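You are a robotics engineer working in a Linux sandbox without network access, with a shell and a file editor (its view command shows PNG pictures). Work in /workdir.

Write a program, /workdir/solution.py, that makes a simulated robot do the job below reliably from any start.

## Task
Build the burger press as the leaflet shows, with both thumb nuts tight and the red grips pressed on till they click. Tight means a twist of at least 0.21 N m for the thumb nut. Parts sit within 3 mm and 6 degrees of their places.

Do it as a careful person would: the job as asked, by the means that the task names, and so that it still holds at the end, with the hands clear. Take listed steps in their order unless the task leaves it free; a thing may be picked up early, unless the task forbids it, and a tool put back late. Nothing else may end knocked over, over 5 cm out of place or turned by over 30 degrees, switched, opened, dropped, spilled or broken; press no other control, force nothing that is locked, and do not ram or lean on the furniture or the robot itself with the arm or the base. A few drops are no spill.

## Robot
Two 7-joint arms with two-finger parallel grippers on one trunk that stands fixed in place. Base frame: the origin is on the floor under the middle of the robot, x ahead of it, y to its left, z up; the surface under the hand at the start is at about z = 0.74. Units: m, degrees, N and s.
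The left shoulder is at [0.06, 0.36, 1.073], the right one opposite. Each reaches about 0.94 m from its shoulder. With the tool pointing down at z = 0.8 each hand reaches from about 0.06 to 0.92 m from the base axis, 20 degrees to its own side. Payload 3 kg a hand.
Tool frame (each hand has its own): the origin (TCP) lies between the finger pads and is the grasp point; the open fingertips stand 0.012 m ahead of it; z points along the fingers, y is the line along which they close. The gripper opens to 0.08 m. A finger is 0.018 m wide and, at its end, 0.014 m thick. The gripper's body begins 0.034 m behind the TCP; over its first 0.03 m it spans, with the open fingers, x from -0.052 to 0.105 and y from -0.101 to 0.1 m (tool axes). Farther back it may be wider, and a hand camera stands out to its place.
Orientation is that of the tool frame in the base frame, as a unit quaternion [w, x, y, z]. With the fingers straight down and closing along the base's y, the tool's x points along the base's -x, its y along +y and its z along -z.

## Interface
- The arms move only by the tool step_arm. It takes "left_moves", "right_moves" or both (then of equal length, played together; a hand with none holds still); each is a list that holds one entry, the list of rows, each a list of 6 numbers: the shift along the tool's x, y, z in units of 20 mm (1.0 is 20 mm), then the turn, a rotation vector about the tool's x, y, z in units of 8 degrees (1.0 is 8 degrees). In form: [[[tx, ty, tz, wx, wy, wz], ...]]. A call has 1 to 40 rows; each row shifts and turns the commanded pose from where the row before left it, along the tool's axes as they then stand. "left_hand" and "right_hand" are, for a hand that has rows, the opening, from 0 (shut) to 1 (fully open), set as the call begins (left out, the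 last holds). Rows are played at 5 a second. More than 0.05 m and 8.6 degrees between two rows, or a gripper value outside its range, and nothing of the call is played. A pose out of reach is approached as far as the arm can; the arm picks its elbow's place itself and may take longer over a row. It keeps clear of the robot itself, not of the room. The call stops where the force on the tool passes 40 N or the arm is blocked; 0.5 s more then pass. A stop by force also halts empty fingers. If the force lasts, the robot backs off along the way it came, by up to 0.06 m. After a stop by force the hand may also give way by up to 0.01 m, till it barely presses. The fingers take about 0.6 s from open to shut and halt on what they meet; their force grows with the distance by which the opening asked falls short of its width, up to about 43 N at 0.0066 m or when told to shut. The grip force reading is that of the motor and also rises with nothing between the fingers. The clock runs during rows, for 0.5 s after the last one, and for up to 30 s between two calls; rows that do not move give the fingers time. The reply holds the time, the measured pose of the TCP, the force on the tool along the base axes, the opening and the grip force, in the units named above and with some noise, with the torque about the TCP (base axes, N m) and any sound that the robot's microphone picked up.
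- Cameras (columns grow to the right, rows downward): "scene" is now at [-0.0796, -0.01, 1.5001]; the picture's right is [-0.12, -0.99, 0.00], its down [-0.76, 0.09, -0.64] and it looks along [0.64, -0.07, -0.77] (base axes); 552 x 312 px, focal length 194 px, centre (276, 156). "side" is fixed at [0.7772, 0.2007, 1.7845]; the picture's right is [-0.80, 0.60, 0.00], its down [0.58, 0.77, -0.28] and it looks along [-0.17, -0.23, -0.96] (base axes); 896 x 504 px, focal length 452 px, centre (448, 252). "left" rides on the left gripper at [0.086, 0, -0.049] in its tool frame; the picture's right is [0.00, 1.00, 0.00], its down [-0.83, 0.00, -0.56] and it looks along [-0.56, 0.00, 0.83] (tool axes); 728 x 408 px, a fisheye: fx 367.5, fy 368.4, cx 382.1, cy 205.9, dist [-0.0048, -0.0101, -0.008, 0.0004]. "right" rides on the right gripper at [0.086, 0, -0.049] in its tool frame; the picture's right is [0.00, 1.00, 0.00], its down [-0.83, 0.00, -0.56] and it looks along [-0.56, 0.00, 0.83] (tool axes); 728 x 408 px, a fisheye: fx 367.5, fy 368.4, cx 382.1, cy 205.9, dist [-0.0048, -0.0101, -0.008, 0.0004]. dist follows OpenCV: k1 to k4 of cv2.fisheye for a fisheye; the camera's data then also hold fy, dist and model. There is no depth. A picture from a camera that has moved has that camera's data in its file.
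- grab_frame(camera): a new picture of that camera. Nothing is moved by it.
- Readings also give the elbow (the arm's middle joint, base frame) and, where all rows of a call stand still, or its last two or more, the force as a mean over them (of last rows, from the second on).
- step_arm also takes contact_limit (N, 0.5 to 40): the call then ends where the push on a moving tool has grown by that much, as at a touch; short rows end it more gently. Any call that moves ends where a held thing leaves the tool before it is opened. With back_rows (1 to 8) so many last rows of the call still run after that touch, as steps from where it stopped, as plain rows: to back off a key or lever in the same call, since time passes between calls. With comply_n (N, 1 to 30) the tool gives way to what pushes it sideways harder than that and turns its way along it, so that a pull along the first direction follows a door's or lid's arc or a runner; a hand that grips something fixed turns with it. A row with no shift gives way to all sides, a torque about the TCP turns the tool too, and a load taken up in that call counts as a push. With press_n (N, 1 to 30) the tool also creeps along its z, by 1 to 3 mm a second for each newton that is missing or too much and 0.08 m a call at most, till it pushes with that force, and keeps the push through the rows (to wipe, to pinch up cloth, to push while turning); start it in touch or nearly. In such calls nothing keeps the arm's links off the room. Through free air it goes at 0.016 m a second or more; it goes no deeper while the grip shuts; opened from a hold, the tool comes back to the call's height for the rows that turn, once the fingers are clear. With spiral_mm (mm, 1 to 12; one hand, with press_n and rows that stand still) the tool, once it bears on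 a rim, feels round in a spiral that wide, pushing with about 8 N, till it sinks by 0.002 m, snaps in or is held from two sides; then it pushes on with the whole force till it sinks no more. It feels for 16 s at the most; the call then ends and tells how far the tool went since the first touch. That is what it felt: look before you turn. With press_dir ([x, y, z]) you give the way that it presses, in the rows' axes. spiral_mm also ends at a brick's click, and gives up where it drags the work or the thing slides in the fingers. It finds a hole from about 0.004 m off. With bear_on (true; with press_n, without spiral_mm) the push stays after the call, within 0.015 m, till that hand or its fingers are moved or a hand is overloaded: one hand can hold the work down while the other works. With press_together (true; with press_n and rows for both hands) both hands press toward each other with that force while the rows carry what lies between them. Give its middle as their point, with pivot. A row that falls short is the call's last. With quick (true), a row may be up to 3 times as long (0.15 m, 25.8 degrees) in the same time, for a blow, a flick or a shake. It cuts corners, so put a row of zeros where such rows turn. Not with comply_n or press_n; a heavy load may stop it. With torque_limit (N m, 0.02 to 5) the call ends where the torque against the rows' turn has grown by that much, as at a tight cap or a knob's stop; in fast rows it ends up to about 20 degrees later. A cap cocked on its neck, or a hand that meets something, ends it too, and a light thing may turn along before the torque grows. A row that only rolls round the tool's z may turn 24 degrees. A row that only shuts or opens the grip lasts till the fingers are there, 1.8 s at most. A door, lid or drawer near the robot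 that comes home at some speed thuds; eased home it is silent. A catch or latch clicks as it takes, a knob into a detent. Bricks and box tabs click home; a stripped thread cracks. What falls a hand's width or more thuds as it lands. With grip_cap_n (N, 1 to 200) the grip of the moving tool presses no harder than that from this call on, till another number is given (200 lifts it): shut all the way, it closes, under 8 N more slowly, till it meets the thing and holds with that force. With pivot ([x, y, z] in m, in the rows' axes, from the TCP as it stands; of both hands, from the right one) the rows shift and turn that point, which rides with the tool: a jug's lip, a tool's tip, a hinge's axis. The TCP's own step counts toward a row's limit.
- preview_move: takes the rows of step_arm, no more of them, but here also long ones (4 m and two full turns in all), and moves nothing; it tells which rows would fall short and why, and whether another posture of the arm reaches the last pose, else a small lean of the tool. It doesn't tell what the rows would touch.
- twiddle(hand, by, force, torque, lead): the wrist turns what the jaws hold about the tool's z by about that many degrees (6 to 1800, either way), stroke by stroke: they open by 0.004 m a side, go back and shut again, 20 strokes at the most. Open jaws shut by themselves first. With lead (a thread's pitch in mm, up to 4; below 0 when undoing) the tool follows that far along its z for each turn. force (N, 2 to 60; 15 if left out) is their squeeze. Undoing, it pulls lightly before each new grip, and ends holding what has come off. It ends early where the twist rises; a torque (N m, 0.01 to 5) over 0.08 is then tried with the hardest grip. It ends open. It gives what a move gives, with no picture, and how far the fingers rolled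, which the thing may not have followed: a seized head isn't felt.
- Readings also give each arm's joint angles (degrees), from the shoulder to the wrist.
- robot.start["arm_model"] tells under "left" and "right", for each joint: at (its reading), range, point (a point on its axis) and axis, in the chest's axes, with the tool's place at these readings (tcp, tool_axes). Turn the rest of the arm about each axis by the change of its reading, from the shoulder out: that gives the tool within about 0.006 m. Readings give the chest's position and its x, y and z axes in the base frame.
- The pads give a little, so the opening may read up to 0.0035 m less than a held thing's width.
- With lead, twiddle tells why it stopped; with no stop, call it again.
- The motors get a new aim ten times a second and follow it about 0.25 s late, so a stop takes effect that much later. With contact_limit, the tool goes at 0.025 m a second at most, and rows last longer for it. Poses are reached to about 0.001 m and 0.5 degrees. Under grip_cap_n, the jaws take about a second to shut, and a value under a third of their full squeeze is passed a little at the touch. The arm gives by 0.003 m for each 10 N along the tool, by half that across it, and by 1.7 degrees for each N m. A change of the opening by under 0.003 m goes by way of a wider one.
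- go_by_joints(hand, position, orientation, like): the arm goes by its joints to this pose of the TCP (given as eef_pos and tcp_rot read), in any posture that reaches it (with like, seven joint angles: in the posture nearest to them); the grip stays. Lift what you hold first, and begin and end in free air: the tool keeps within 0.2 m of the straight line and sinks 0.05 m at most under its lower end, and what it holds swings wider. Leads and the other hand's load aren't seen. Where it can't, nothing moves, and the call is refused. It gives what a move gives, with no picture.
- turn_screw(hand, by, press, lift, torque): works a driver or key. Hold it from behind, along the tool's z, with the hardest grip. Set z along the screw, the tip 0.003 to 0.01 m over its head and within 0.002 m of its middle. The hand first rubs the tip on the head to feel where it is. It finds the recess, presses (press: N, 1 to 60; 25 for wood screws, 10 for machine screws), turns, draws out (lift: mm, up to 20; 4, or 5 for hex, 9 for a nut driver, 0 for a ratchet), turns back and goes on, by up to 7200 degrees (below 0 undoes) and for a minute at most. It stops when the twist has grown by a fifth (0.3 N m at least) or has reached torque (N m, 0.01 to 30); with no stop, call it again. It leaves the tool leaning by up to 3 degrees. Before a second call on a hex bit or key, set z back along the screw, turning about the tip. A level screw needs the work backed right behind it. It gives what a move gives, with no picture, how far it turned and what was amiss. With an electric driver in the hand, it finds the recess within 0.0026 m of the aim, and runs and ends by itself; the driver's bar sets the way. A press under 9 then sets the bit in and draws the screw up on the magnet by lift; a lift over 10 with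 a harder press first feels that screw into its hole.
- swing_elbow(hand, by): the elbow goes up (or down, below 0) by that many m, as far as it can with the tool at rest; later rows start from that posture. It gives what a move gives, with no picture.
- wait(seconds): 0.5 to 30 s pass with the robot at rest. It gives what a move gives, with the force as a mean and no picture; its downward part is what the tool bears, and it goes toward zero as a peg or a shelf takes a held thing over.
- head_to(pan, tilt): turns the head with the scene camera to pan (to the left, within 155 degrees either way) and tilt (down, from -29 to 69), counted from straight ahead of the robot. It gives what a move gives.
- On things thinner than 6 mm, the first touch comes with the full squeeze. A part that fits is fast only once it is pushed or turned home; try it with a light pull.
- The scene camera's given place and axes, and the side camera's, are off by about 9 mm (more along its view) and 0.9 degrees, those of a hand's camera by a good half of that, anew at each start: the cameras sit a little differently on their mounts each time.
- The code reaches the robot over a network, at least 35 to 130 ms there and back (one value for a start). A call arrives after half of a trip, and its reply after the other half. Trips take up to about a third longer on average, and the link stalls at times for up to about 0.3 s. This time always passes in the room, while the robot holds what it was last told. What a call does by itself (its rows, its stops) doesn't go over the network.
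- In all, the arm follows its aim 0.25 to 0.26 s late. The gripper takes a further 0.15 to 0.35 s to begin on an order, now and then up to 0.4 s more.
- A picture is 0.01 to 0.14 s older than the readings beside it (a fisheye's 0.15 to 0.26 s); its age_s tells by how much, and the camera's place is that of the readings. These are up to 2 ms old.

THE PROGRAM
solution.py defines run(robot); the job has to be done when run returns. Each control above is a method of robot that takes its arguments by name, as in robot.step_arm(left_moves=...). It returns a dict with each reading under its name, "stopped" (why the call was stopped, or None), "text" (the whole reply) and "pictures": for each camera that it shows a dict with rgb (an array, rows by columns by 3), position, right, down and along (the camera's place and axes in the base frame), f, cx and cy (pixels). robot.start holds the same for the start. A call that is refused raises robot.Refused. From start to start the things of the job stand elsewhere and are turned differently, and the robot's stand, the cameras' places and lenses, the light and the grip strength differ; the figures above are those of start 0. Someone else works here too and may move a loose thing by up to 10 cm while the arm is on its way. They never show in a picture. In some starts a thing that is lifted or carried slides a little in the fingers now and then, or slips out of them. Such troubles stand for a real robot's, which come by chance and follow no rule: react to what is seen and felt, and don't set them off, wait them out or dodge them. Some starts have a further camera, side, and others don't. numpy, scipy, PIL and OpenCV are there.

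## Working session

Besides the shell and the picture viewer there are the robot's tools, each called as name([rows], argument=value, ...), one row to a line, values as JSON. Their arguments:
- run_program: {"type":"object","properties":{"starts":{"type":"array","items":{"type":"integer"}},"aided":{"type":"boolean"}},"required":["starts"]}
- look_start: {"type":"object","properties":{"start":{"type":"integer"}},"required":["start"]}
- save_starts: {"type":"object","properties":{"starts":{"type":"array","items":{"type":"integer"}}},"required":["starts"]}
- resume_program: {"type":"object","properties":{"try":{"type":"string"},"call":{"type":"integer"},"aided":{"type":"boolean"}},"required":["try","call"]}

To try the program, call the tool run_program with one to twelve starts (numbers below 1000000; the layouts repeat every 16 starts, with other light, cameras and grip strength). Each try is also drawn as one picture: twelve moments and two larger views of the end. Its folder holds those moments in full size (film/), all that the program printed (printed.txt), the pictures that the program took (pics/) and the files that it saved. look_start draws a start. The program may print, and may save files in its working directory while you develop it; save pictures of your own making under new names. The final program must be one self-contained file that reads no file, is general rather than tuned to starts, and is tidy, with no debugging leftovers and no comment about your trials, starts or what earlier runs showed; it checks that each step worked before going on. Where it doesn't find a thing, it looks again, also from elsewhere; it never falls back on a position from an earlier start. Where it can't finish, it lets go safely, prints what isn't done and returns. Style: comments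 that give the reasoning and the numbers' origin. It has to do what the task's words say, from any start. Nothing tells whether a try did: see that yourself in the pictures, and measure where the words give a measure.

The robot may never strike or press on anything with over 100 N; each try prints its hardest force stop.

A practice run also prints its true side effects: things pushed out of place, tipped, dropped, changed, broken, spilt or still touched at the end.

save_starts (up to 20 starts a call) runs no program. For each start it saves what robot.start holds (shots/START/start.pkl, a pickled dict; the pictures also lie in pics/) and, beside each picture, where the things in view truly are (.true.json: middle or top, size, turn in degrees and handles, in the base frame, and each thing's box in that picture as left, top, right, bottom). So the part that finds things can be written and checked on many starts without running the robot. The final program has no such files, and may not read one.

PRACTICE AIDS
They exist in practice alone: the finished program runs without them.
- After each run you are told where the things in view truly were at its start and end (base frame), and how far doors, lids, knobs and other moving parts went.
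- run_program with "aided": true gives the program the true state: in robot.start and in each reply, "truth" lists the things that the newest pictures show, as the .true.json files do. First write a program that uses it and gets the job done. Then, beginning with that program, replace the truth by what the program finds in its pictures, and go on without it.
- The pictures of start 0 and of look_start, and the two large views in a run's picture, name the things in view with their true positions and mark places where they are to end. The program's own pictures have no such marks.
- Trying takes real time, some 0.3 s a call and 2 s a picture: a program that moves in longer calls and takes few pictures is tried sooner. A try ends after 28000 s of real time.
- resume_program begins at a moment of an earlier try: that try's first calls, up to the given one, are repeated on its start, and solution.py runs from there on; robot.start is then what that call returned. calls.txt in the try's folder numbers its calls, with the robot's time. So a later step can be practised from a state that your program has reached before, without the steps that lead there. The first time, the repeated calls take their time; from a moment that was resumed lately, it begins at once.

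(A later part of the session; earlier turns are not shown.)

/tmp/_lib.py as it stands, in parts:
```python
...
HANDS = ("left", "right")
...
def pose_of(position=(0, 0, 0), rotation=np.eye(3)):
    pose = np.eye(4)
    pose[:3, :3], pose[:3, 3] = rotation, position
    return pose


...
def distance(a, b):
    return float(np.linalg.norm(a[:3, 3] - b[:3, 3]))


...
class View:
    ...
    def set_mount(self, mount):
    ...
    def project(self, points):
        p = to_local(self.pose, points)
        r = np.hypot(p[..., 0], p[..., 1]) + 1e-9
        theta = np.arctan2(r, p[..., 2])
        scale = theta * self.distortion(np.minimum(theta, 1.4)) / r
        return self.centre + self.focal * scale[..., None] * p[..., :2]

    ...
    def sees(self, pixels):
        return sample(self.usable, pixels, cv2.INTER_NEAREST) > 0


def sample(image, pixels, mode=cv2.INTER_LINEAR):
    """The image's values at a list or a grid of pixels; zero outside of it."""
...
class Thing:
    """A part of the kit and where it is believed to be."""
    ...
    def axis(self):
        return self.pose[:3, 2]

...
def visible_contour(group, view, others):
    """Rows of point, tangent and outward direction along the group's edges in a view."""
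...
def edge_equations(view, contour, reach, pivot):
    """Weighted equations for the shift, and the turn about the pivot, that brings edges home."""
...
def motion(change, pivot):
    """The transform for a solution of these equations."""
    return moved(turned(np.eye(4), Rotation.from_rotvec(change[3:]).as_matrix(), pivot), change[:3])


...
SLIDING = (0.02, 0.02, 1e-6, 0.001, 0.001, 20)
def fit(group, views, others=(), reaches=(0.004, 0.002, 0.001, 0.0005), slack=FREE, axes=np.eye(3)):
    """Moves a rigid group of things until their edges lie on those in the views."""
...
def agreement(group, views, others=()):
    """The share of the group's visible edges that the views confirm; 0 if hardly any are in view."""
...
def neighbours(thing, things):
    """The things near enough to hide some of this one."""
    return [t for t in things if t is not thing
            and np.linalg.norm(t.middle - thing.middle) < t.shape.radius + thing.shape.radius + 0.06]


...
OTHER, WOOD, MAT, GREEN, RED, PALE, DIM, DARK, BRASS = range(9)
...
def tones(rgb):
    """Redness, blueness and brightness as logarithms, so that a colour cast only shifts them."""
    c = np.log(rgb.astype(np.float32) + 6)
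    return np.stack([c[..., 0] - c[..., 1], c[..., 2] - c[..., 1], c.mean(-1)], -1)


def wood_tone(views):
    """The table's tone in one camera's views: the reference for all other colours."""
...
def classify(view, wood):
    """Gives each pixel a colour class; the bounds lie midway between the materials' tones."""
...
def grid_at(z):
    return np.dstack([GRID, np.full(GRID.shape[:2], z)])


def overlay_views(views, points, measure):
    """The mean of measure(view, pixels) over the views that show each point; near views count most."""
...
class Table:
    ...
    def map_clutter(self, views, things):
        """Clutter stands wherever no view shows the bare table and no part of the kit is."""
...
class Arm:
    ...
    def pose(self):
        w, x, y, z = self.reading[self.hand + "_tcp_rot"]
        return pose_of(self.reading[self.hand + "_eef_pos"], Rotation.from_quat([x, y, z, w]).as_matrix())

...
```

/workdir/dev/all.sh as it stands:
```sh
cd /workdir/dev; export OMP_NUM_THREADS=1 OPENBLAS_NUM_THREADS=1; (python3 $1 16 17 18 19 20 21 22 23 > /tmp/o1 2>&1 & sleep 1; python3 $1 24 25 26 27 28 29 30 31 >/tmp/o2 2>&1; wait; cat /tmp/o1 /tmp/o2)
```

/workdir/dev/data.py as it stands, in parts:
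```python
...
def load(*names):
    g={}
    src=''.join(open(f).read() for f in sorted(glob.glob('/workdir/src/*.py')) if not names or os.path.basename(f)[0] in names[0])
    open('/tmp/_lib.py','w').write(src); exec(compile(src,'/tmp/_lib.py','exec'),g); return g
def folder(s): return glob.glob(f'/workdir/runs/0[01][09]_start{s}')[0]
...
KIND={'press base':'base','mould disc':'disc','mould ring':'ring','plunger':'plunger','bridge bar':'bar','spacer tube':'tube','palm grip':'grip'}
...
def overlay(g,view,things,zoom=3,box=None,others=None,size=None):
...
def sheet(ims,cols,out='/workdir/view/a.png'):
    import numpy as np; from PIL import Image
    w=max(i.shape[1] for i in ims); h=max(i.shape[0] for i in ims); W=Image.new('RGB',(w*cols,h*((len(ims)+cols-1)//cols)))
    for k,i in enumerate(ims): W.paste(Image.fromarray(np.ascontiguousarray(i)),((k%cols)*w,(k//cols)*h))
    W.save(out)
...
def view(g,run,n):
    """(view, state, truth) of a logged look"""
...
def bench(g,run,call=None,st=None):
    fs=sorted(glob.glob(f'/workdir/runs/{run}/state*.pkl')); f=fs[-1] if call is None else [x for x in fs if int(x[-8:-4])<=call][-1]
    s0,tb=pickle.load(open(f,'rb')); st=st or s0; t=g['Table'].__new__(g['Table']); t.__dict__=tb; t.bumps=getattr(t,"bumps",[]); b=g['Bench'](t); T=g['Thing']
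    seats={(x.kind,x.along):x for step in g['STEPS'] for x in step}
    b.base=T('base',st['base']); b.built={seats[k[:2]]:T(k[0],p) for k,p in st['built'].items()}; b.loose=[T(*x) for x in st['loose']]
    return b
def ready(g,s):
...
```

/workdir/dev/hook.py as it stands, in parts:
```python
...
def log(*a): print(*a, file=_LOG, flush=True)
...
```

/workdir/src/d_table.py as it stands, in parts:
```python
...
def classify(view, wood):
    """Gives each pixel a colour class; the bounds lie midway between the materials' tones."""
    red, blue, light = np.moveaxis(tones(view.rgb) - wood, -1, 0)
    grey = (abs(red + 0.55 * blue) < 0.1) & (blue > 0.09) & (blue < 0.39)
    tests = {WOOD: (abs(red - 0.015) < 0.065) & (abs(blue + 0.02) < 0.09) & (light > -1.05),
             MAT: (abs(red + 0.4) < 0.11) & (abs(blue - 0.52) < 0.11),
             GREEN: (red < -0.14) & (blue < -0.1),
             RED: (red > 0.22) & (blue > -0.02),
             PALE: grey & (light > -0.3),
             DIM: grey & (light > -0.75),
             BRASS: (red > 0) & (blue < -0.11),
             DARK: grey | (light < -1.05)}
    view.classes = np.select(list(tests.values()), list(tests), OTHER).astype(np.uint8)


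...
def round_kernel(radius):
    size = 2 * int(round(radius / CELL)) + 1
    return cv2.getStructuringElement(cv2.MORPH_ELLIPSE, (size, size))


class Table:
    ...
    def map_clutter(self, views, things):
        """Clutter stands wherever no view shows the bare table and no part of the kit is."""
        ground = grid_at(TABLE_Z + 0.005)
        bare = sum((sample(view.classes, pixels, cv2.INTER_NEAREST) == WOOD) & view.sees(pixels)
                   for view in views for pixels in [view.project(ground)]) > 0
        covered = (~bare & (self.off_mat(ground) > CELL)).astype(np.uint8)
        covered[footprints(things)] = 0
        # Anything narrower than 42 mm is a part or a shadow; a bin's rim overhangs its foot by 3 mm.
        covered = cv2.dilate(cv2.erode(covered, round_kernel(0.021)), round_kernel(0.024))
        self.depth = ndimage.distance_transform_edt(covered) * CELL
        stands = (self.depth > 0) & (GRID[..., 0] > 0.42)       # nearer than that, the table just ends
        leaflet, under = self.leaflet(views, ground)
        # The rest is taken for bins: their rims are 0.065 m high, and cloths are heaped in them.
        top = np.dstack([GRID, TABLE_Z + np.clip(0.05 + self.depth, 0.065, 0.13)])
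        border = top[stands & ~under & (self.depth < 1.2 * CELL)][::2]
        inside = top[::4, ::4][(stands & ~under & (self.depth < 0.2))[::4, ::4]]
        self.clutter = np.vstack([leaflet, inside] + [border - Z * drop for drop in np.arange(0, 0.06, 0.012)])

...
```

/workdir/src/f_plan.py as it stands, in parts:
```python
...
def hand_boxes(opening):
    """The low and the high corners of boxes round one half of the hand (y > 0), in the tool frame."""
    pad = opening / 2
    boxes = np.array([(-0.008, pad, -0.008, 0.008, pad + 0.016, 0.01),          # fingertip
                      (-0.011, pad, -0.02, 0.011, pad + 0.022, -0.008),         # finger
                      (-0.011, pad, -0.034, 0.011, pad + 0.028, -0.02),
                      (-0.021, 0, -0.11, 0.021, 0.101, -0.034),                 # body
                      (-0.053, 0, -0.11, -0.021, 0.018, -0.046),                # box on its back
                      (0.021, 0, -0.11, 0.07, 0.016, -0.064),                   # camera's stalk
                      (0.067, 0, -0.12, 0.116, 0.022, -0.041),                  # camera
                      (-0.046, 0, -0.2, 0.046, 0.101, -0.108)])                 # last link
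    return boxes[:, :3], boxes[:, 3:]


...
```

View /workdir/view/a.png

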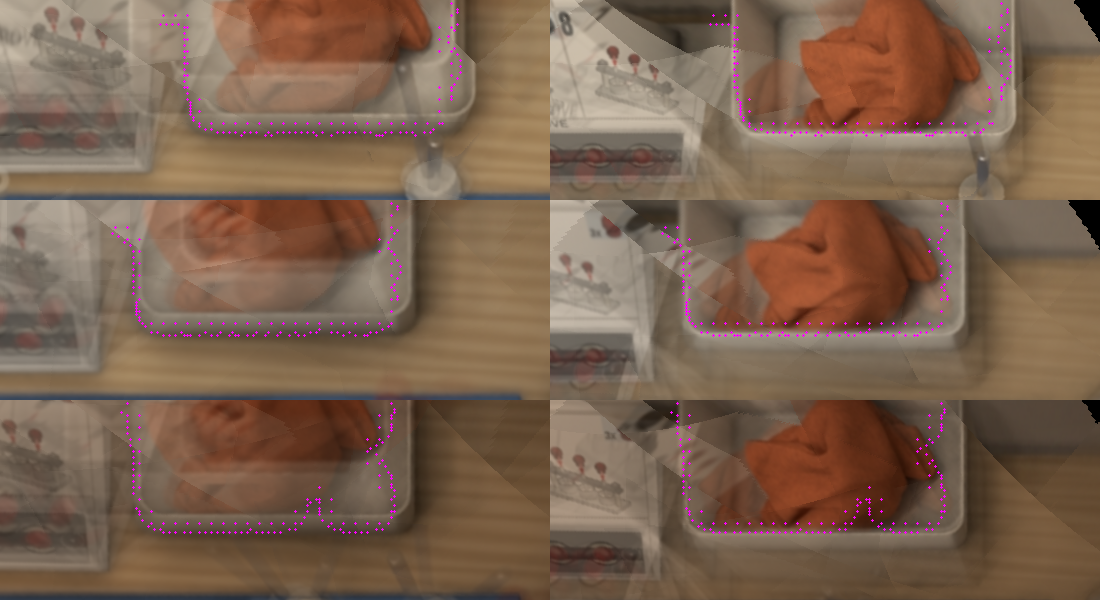

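```bash
cd /workdir; cat > dev/u10.py <<'EOF'
import sys,copy; sys.path.insert(0,'/workdir/dev')
from data import *
g=load(); globals().update({k:v for k,v in g.items() if k[0]!='_'})
run='013_start49'; _,st,_=view(g,run,16); V=[view(g,run,n)[0] for n in range(1,15)]
for v in V: v.set_mount(st['arms'][v.hand][0]); classify(v,st['arms'][v.hand][1])
p=np.array([.91,-.455,.745]); ims=[];i2=[]
pal=np.array([(255,0,255),(200,160,90),(50,90,200),(0,200,0),(220,0,0),(255,255,255),(140,140,140),(0,0,0),(255,255,0)],np.uint8)
for v in V:
    u=v.project(p[None])[0]
    if v.sees(u[None])[0] and v.classes[int(u[1]),int(u[0])]==WOOD:
        box=(u[0]-60,u[1]-60,120,120); t=Thing('nut',pose_of(p-Z*.005)); ims.append(overlay(g,v,[t],2,box)); w=copy.copy(v); w.rgb=pal[v.classes]; i2.append(overlay(g,w,[t],2,box))
        print(v.eye.round(2),(tones(v.rgb[int(u[1]),int(u[0])])-st['arms'][v.hand][1]).round(2))
sheet(ims+i2,len(ims))
EOF
python3 dev/u10.py
```

```text
[ 0.6  -0.56  1.05] [-0.01  0.06 -0.39]
```

View /workdir/view/a.png

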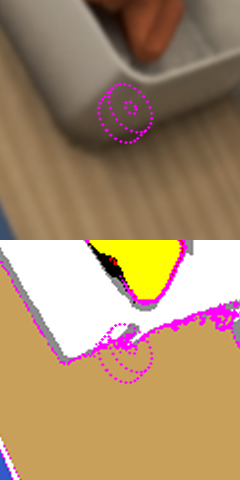

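```bash
cd /workdir; cat > dev/u11.py <<'EOF'
from data import *
g=load(); globals().update(g)
ims=[]
for s in map(int,sys.argv[1:]):
    V,T,tb,m=ready(g,s); th=[Thing(*x) for x in pickle.load(open(folder(s)+'/bench.pkl','rb'))[1]]
    im=overlay_views(V,grid_at(.805),lambda v,p:sample(v.rgb,p).astype(np.float32)).clip(0,255).astype(np.uint8).copy()
    W={h:wood_tone([v for v in V if v.hand==h]) for h in HANDS}
    for thr,col in ((.07,(255,0,255)),(.03,(0,255,0))):
        for v in V: v.classes[(v.classes==WOOD)&(tones(v.rgb)[...,1]-W[v.hand][1]>thr)]=OTHER
        tb.map_clutter(V,th); im[(tb.depth>0)&(tb.depth<.0031)]=col
    pickle.dump(im[::-1,::-1][25:185,30:480],open(f'/tmp/im{s}.pkl','wb'))
EOF
bash dev/all.sh u11.py; cd dev; python3 -c "
from data import *
sheet([pickle.load(open(f'/tmp/im{s}.pkl','rb')) for s in range(16,31)],3)"
```

```text
(no output)
```

View /workdir/view/a.png

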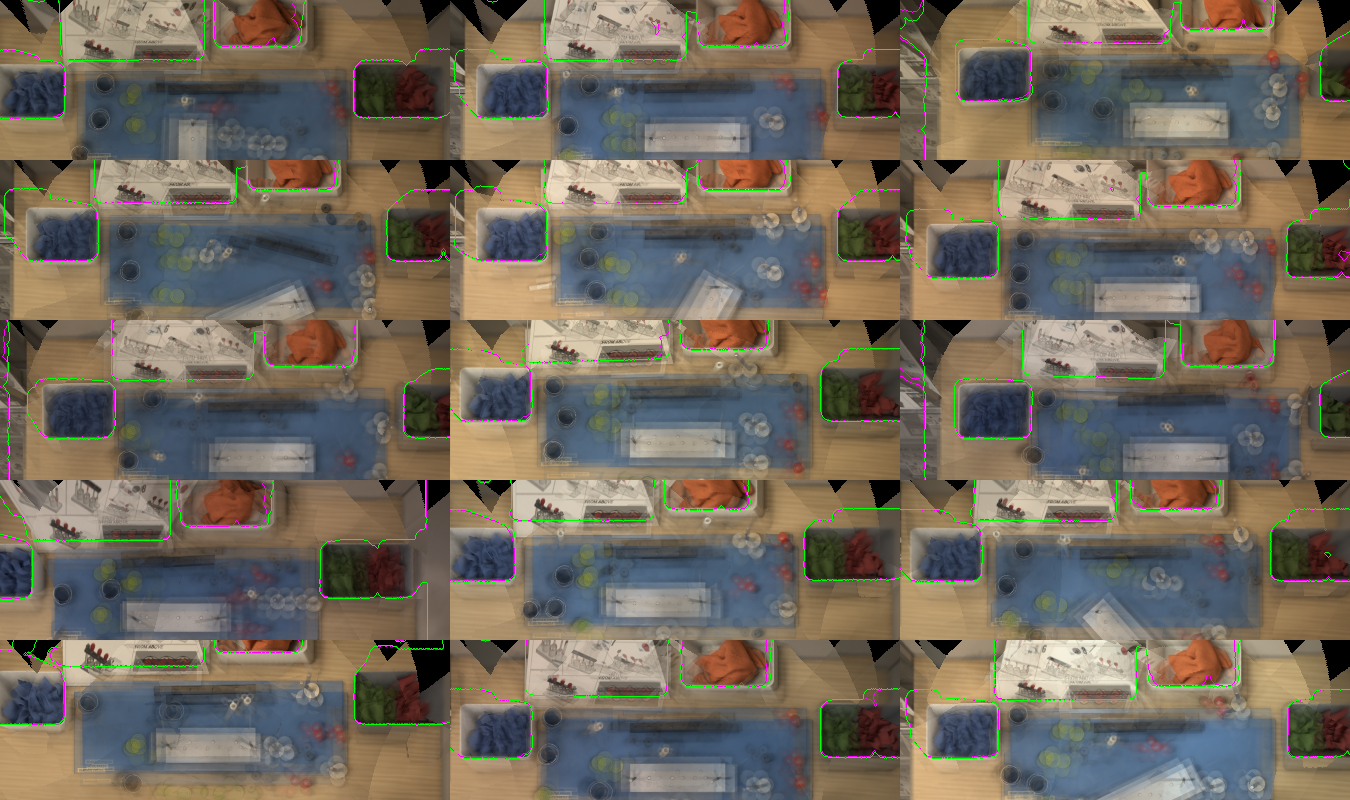

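```bash
cd /workdir; grep -h -B2 -A2 -E "TROUBLE the (ring hasn|base isn)" runs/013_start{49,51,53,55}/log.txt | grep -v '^ #' | cut -c1-130; cat > dev/u3.py <<'EOF'
import sys; sys.path.insert(0,'/workdir/dev')
from data import *
g=load(); globals().update({k:v for k,v in g.items() if k[0]!='_'})
ims=[]
for x in sys.argv[1:]:
    run,n=x.split(':'); v,st,tr=view(g,run,int(n)); b=bench(g,run,st=st); a=st['arms'][v.hand]
    held=[Thing(a[2],v.tool@np.linalg.inv(a[3]))] if a[2] else []
    ims.append(overlay(g,v,b.press+held,zoom=.8,box=(0,0,728,408)) if not os.environ.get('RAW') else cv2.resize(v.rgb,None,fx=.8,fy=.8)[::-1,::-1])
sheet(ims,2)
EOF
a=""; for s in 49 51 53 55; do n=$(grep -A1 -m1 -E "TROUBLE the (ring hasn|base isn)" runs/013_start$s/log.txt | grep -o ' v[0-9]*' | tr -d ' v'); a="$a 013_start$s:$n"; done; echo $a; python3 dev/u3.py $a
```

```text
  PRESS v30 moved [1.7, 0.1, -3.8] [-1.6, 0.0, 0.4] agr 0.60 ERR [0.8, 0.6, -3.3] tilt 1.6/0
TROUBLE the ring hasn't stayed in its place
  MOUNT v30 ring False [-0.2, 3.0, -0.0] agr 0.43 ERR [1.6, 3.6, -3.8] tilt 1.6/0
--
  HOLD v61 bar  foot by [-0.3, 0.2, 0.0] [-0.0, -0.0, -0.3] agr 0.83 ERR [-0.5, 0.6, 0.3] tilt 3.5/3
TROUBLE the base isn't where it was
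  PRESS v61 moved [0.0, 0.0, 0.0] [0.0, 0.0, 0.0] agr 0.00 ERR [-0.4, 1.6, -1.1] tilt 3.5/3
  MOUNT v61 bar False [-5.4, 1.5, 71.0] agr 0.83 ERR [-0.5, 0.6, 0.3] tilt 3.5/3
--
  HOLD v80 bar  foot by [-0.7, 0.6, -0.0] [-0.0, 0.0, -0.1] agr 0.65 ERR [-0.3, 1.7, 0.2] tilt 0.1/0
TROUBLE the base isn't where it was
  PRESS v80 moved [0.0, 0.0, 0.0] [0.0, 0.0, 0.0] agr 0.00 ERR [-0.3, 0.9, 0.5] tilt 0.0/0
  MOUNT v80 bar False [-1.0, 0.8, 62.2] agr 0.65 ERR [-0.3, 1.7, 0.2] tilt 0.1/0
--
  HOLD v64 bar  foot by [0.5, 1.0, 0.0] [-0.0, 0.0, -0.0] agr 0.78 ERR [-0.1, 0.6, -0.3] tilt 0.3/0
TROUBLE the base isn't where it was
  PRESS v64 moved [0.0, 0.0, 0.0] [0.0, 0.0, 0.0] agr 0.00 ERR [0.2, 0.5, 0.5] tilt 0.0/0
  MOUNT v64 bar False [-0.3, -0.9, 60.7] agr 0.78 ERR [-0.1, 0.6, -0.3] tilt 0.3/0
013_start49:30 013_start51:61 013_start53:80 013_start55:64
```

View /workdir/view/a.png

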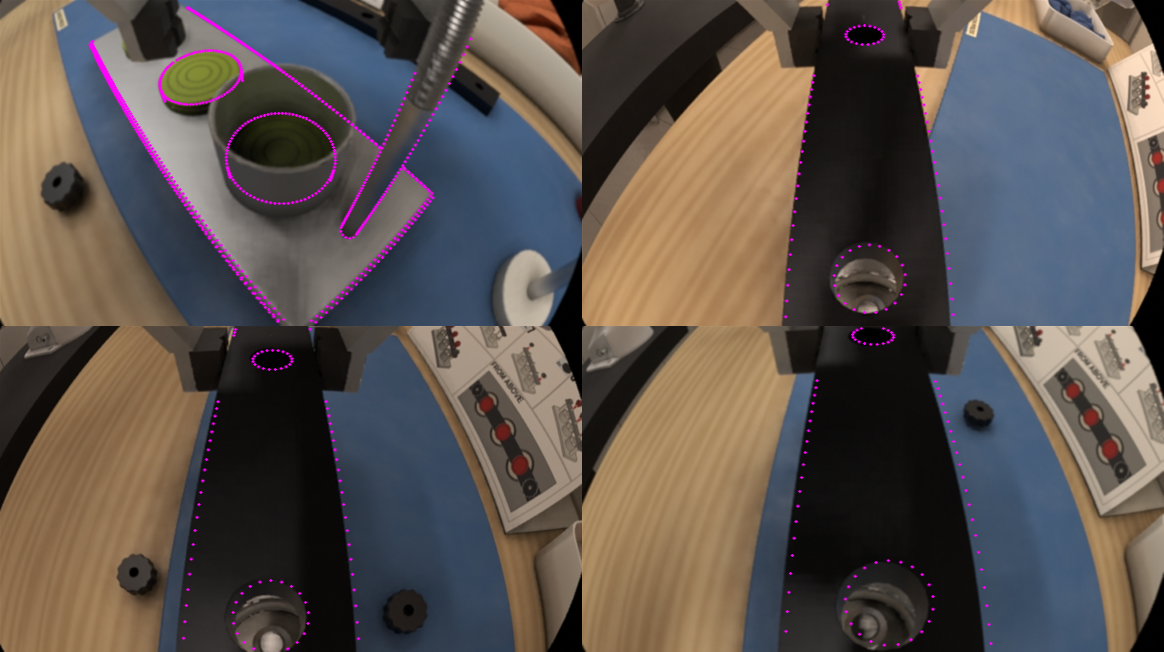

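```bash
cd /workdir; python3 - <<'EOF'
def sub(f,a,b,n=1):
    s=open(f).read(); assert a in s,(f,a); open(f,'w').write(s.replace(a,b,n))
sub('src/d_table.py','(abs(blue + 0.02) < 0.09) & (light > -1.05)','(abs(blue + 0.04) < 0.07) & (light > -1.05)')
sub('src/d_table.py','''a bin's rim overhangs its foot by 3 mm.
        covered = cv2.dilate(cv2.erode(covered, round_kernel(0.021)), round_kernel(0.024))''','''a bin's rim stands out by up to 6 mm.
        covered = cv2.dilate(cv2.erode(covered, round_kernel(0.021)), round_kernel(0.027))''')
sub('src/f_plan.py','''                      (-0.021, 0, -0.11, 0.021, 0.101, -0.034),                 # body
''','''                      (-0.021, 0, -0.11, 0.021, 0.101, -0.034),                 # body
                      (-0.027, 0, -0.11, 0.027, 0.065, -0.058),                 # which swells toward
                      (-0.031, 0, -0.11, 0.031, 0.03, -0.078),                  # its flange
''')
EOF
cat > dev/u12.py <<'EOF'
import sys,re,copy; sys.path.insert(0,'/workdir/dev')
from data import *
g=load(); globals().update({k:v for k,v in g.items() if k[0]!='_'})
np.set_printoptions(suppress=True,precision=2,linewidth=200)
def refine(eps,mounts,pin):
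    things=[t for T,_ in eps for t in T]; count=12+6*len(things)
    for reach in (0.001,0.0007,0.0005,0.0005,0.0005):
        d=np.tile([1e4]*3+[30.]*3,count//6).reshape(-1,6)
        for n,t in enumerate(things):
            if pin and t.axis[2]>.99999: d[2+n,2:5]=1e13
        matrix,vector=np.diag(d.ravel()),np.zeros(count)
        for T,V in eps:
          for v,t in itertools.product(V,T):
            c=visible_contour([t],v,neighbours(t,T)); n=things.index(t)
            if len(c)>5:
                rows,off=edge_equations(v,c,reach,t.middle); ae=rows[:,3:]+np.cross(t.middle-v.eye,rows[:,:3])
                rows=np.hstack([-rows[:,:3]@v.pose[:3,:3],-ae@v.pose[:3,:3],rows]); i=np.r_[np.arange(6)+6*HANDS.index(v.hand),np.arange(6)+12+6*n]
                matrix[np.ix_(i,i)]+=rows.T@rows; vector[i]+=rows.T@off
        ch=np.linalg.solve(matrix,vector).reshape(-1,6)
        for h,c in zip(HANDS,ch): mounts[h]=mounts[h]+c
        for _,V in eps:
            for v in V: v.set_mount(mounts[v.hand])
        for t,c in zip(things,ch[2:]): t.pose=motion(c,t.middle)@t.pose
for run in sys.argv[1:]:
    L=open(f'/workdir/runs/{run}/log.txt').read(); _,st,_=view(g,run,16); b0=bench(g,run,25)
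    V=[view(g,run,n)[0] for n in range(1,15)]
    LO=[(int(a),k) for a,k in re.findall(r'LOOSE v(\d+) (\w+) .*cred 0\.[5-9]',L)]; LO=[(n,k) for n,k in LO if (n+1,k) in LO and k not in('nut',)][:12]
    for name in ('old','pin','close'):
        m={h:st['arms'][h][0].copy() for h in HANDS}
        for v in V: v.set_mount(m[v.hand])
        eps=[]
        for n,k in LO:
            v1,s1,tr=view(g,run,n); v2=view(g,run,n+1)[0]; t=min([Thing(*x) for x in s1['loose'] if x[0]==k],key=lambda t:distance(t.pose,v2.tool))
            if t.axis[2]>.99999: eps.append(([t],[v1,v2],min([x['centre'] for x in tr if KIND.get(x['name'])==k],key=lambda c:np.linalg.norm(t.middle-c))))
        if name!='old': refine([([Thing(t.kind,t.pose) for t in b0.things],V)]+([e[:2] for e in eps] if name=='close' else []),m,True)
        E=[]
        for (t,),vs,c in eps:
            for v in vs:
                v.set_mount(m[v.hand]); u=Thing(t.kind,t.pose); fit([u],[v],(),(0.002,.001,.0005),SLIDING); E.append([*((u.middle-c)@v.tool[:3,:3])[:2]*1000,agreement([u],[v]),v.hand=='left'])
        E=np.array(E); print(run[4:],name,' '.join(f'{h[0]} {E[E[:,3]==(h=="left"),:3].mean(0)} d{(m[h]-st["arms"][h][0])[:3]*1000}' for h in HANDS),'rms',np.sqrt((E[:,:2]**2).mean(0)),flush=True)
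EOF
cd dev; export OMP_NUM_THREADS=1; (python3 u12.py 013_start48 013_start49 013_start51 > /tmp/o1 2>&1 & python3 u12.py 013_start53 013_start54 013_start55 > /tmp/o2 2>&1; wait; cat /tmp/o1 /tmp/o2)
```

```text
start48 old l [0.1  0.37 0.6 ] d[0. 0. 0.] r [-0.4   0.36  0.68] d[0. 0. 0.] rms [0.41 0.49]
start48 pin l [0.04 0.39 0.6 ] d[ 0.04 -0.08 -0.21] r [-0.41  0.34  0.68] d[-0.04 -0.06 -0.26] rms [0.44 0.5 ]
start48 close l [0.06 0.36 0.61] d[-0.   -0.03 -0.25] r [-0.41  0.33  0.68] d[-0.06 -0.12 -0.24] rms [0.38 0.47]
start49 old l [0.76 0.88 0.57] d[0. 0. 0.] r [0.02 0.19 0.5 ] d[0. 0. 0.] rms [0.47 0.49]
start49 pin l [0.49 0.74 0.6 ] d[ 0.03  0.14 -0.23] r [0.07 0.16 0.5 ] d[-0.05 -0.12 -0.1 ] rms [0.36 0.41]
start49 close l [0.29 0.72 0.61] d[ 0.02  0.3  -0.3 ] r [0.45 0.16 0.51] d[-0.07 -0.31  0.02] rms [0.49 0.4 ]
start51 old l [0.96 0.19 0.59] d[0. 0. 0.] r [-0.53  0.25  0.64] d[0. 0. 0.] rms [0.78 0.46]
start51 pin l [0.78 0.25 0.59] d[ 0.08  0.   -0.23] r [-0.61  0.21  0.64] d[-0.06  0.   -0.22] rms [0.76 0.46]
start51 close l [1.02 0.26 0.6 ] d[ 0.08 -0.1  -0.17] r [-0.52  0.18  0.64] d[-0.1  -0.06 -0.16] rms [0.77 0.45]
start53 old l [0.91 0.6  0.56] d[0. 0. 0.] r [-1.    0.35  0.61] d[0. 0. 0.] rms [1.06 0.48]
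start53 pin l [0.79 0.6  0.56] d[0.01 0.2  0.13] r [-0.77  0.31  0.62] d[-0.06 -0.07  0.25] rms [0.88 0.46]
start53 close l [0.39 0.51 0.57] d[-0.02  0.45 -0.02] r [-0.65  0.27  0.62] d[-0.11 -0.16  0.33] rms [0.7 0.4]
start54 old l [0.52 0.17 0.68] d[0. 0. 0.] r [-0.93  0.58  0.62] d[0. 0. 0.] rms [0.98 0.58]
start54 pin l [0.27 0.19 0.67] d[ 0.04  0.22 -0.2 ] r [-0.69  0.46  0.63] d[-0.17 -0.3   0.  ] rms [0.77 0.48]
start54 close l [0.31 0.19 0.67] d[ 0.03  0.22 -0.19] r [-0.53  0.41  0.63] d[-0.25 -0.48  0.16] rms [0.66 0.43]
start55 old l [0.57 0.56 0.58] d[0. 0. 0.] r [-0.49  0.24  0.62] d[0. 0. 0.] rms [0.67 0.5 ]
start55 pin l [0.55 0.57 0.59] d[ 0.06 -0.05 -0.14] r [-0.81  0.17  0.62] d[-0.08  0.32 -0.31] rms [0.87 0.49]
start55 close l [0.12 0.55 0.61] d[ 0.07  0.27 -0.34] r [-0.76  0.14  0.62] d[-0.12  0.2  -0.22] rms [0.67 0.48]
```

```bash
cd /workdir; wc -l src/*.py dev/hook.py; cat dev/build.sh
```

```text
   81 src/a_head.py
  123 src/b_view.py
  287 src/c_shape.py
  143 src/d_table.py
  190 src/e_find.py
  229 src/f_plan.py
  171 src/g_bench.py
  128 src/h_arm.py
  343 src/i_job.py
  123 dev/hook.py
 1818 total
grab_frame gives NO readings. Camera STATED place has a ~1mm world bias; the TCP READING is true -> camera position = reading + R*nominal, R from camera axes (quaternion only 3 decimals).
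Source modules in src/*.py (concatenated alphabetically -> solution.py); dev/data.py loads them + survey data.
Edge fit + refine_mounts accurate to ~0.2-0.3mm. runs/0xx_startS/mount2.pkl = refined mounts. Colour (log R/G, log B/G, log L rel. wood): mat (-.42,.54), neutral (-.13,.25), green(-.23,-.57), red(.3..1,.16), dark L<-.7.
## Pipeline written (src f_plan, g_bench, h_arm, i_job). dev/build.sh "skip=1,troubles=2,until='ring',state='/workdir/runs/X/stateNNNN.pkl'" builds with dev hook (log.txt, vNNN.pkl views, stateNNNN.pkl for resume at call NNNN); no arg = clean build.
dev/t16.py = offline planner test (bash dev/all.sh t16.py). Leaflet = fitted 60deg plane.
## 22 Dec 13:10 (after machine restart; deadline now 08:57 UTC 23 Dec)
First runs 012 (33, 39) mostly worked. Other person moves the part that the arm approaches (ring by 9 cm); a plunger slipped out 13 cm up. dev/data.py: view(g,run,n), bench(g,run,call), ready(g,s). t11.py = detection test (bash dev/all.sh t11.py).
#!/bin/bash
# build.sh            -> clean solution.py ;  build.sh "skip=1,troubles=3" -> with logging hook
cd /workdir; cat src/*.py > solution.py
if [ $# -gt 0 ]; then echo "DEV = dict($1)" >> solution.py; cat dev/hook.py >> solution.py; fi
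python3 -m py_compile solution.py && wc -l solution.py; rm -rf __pycache__
```

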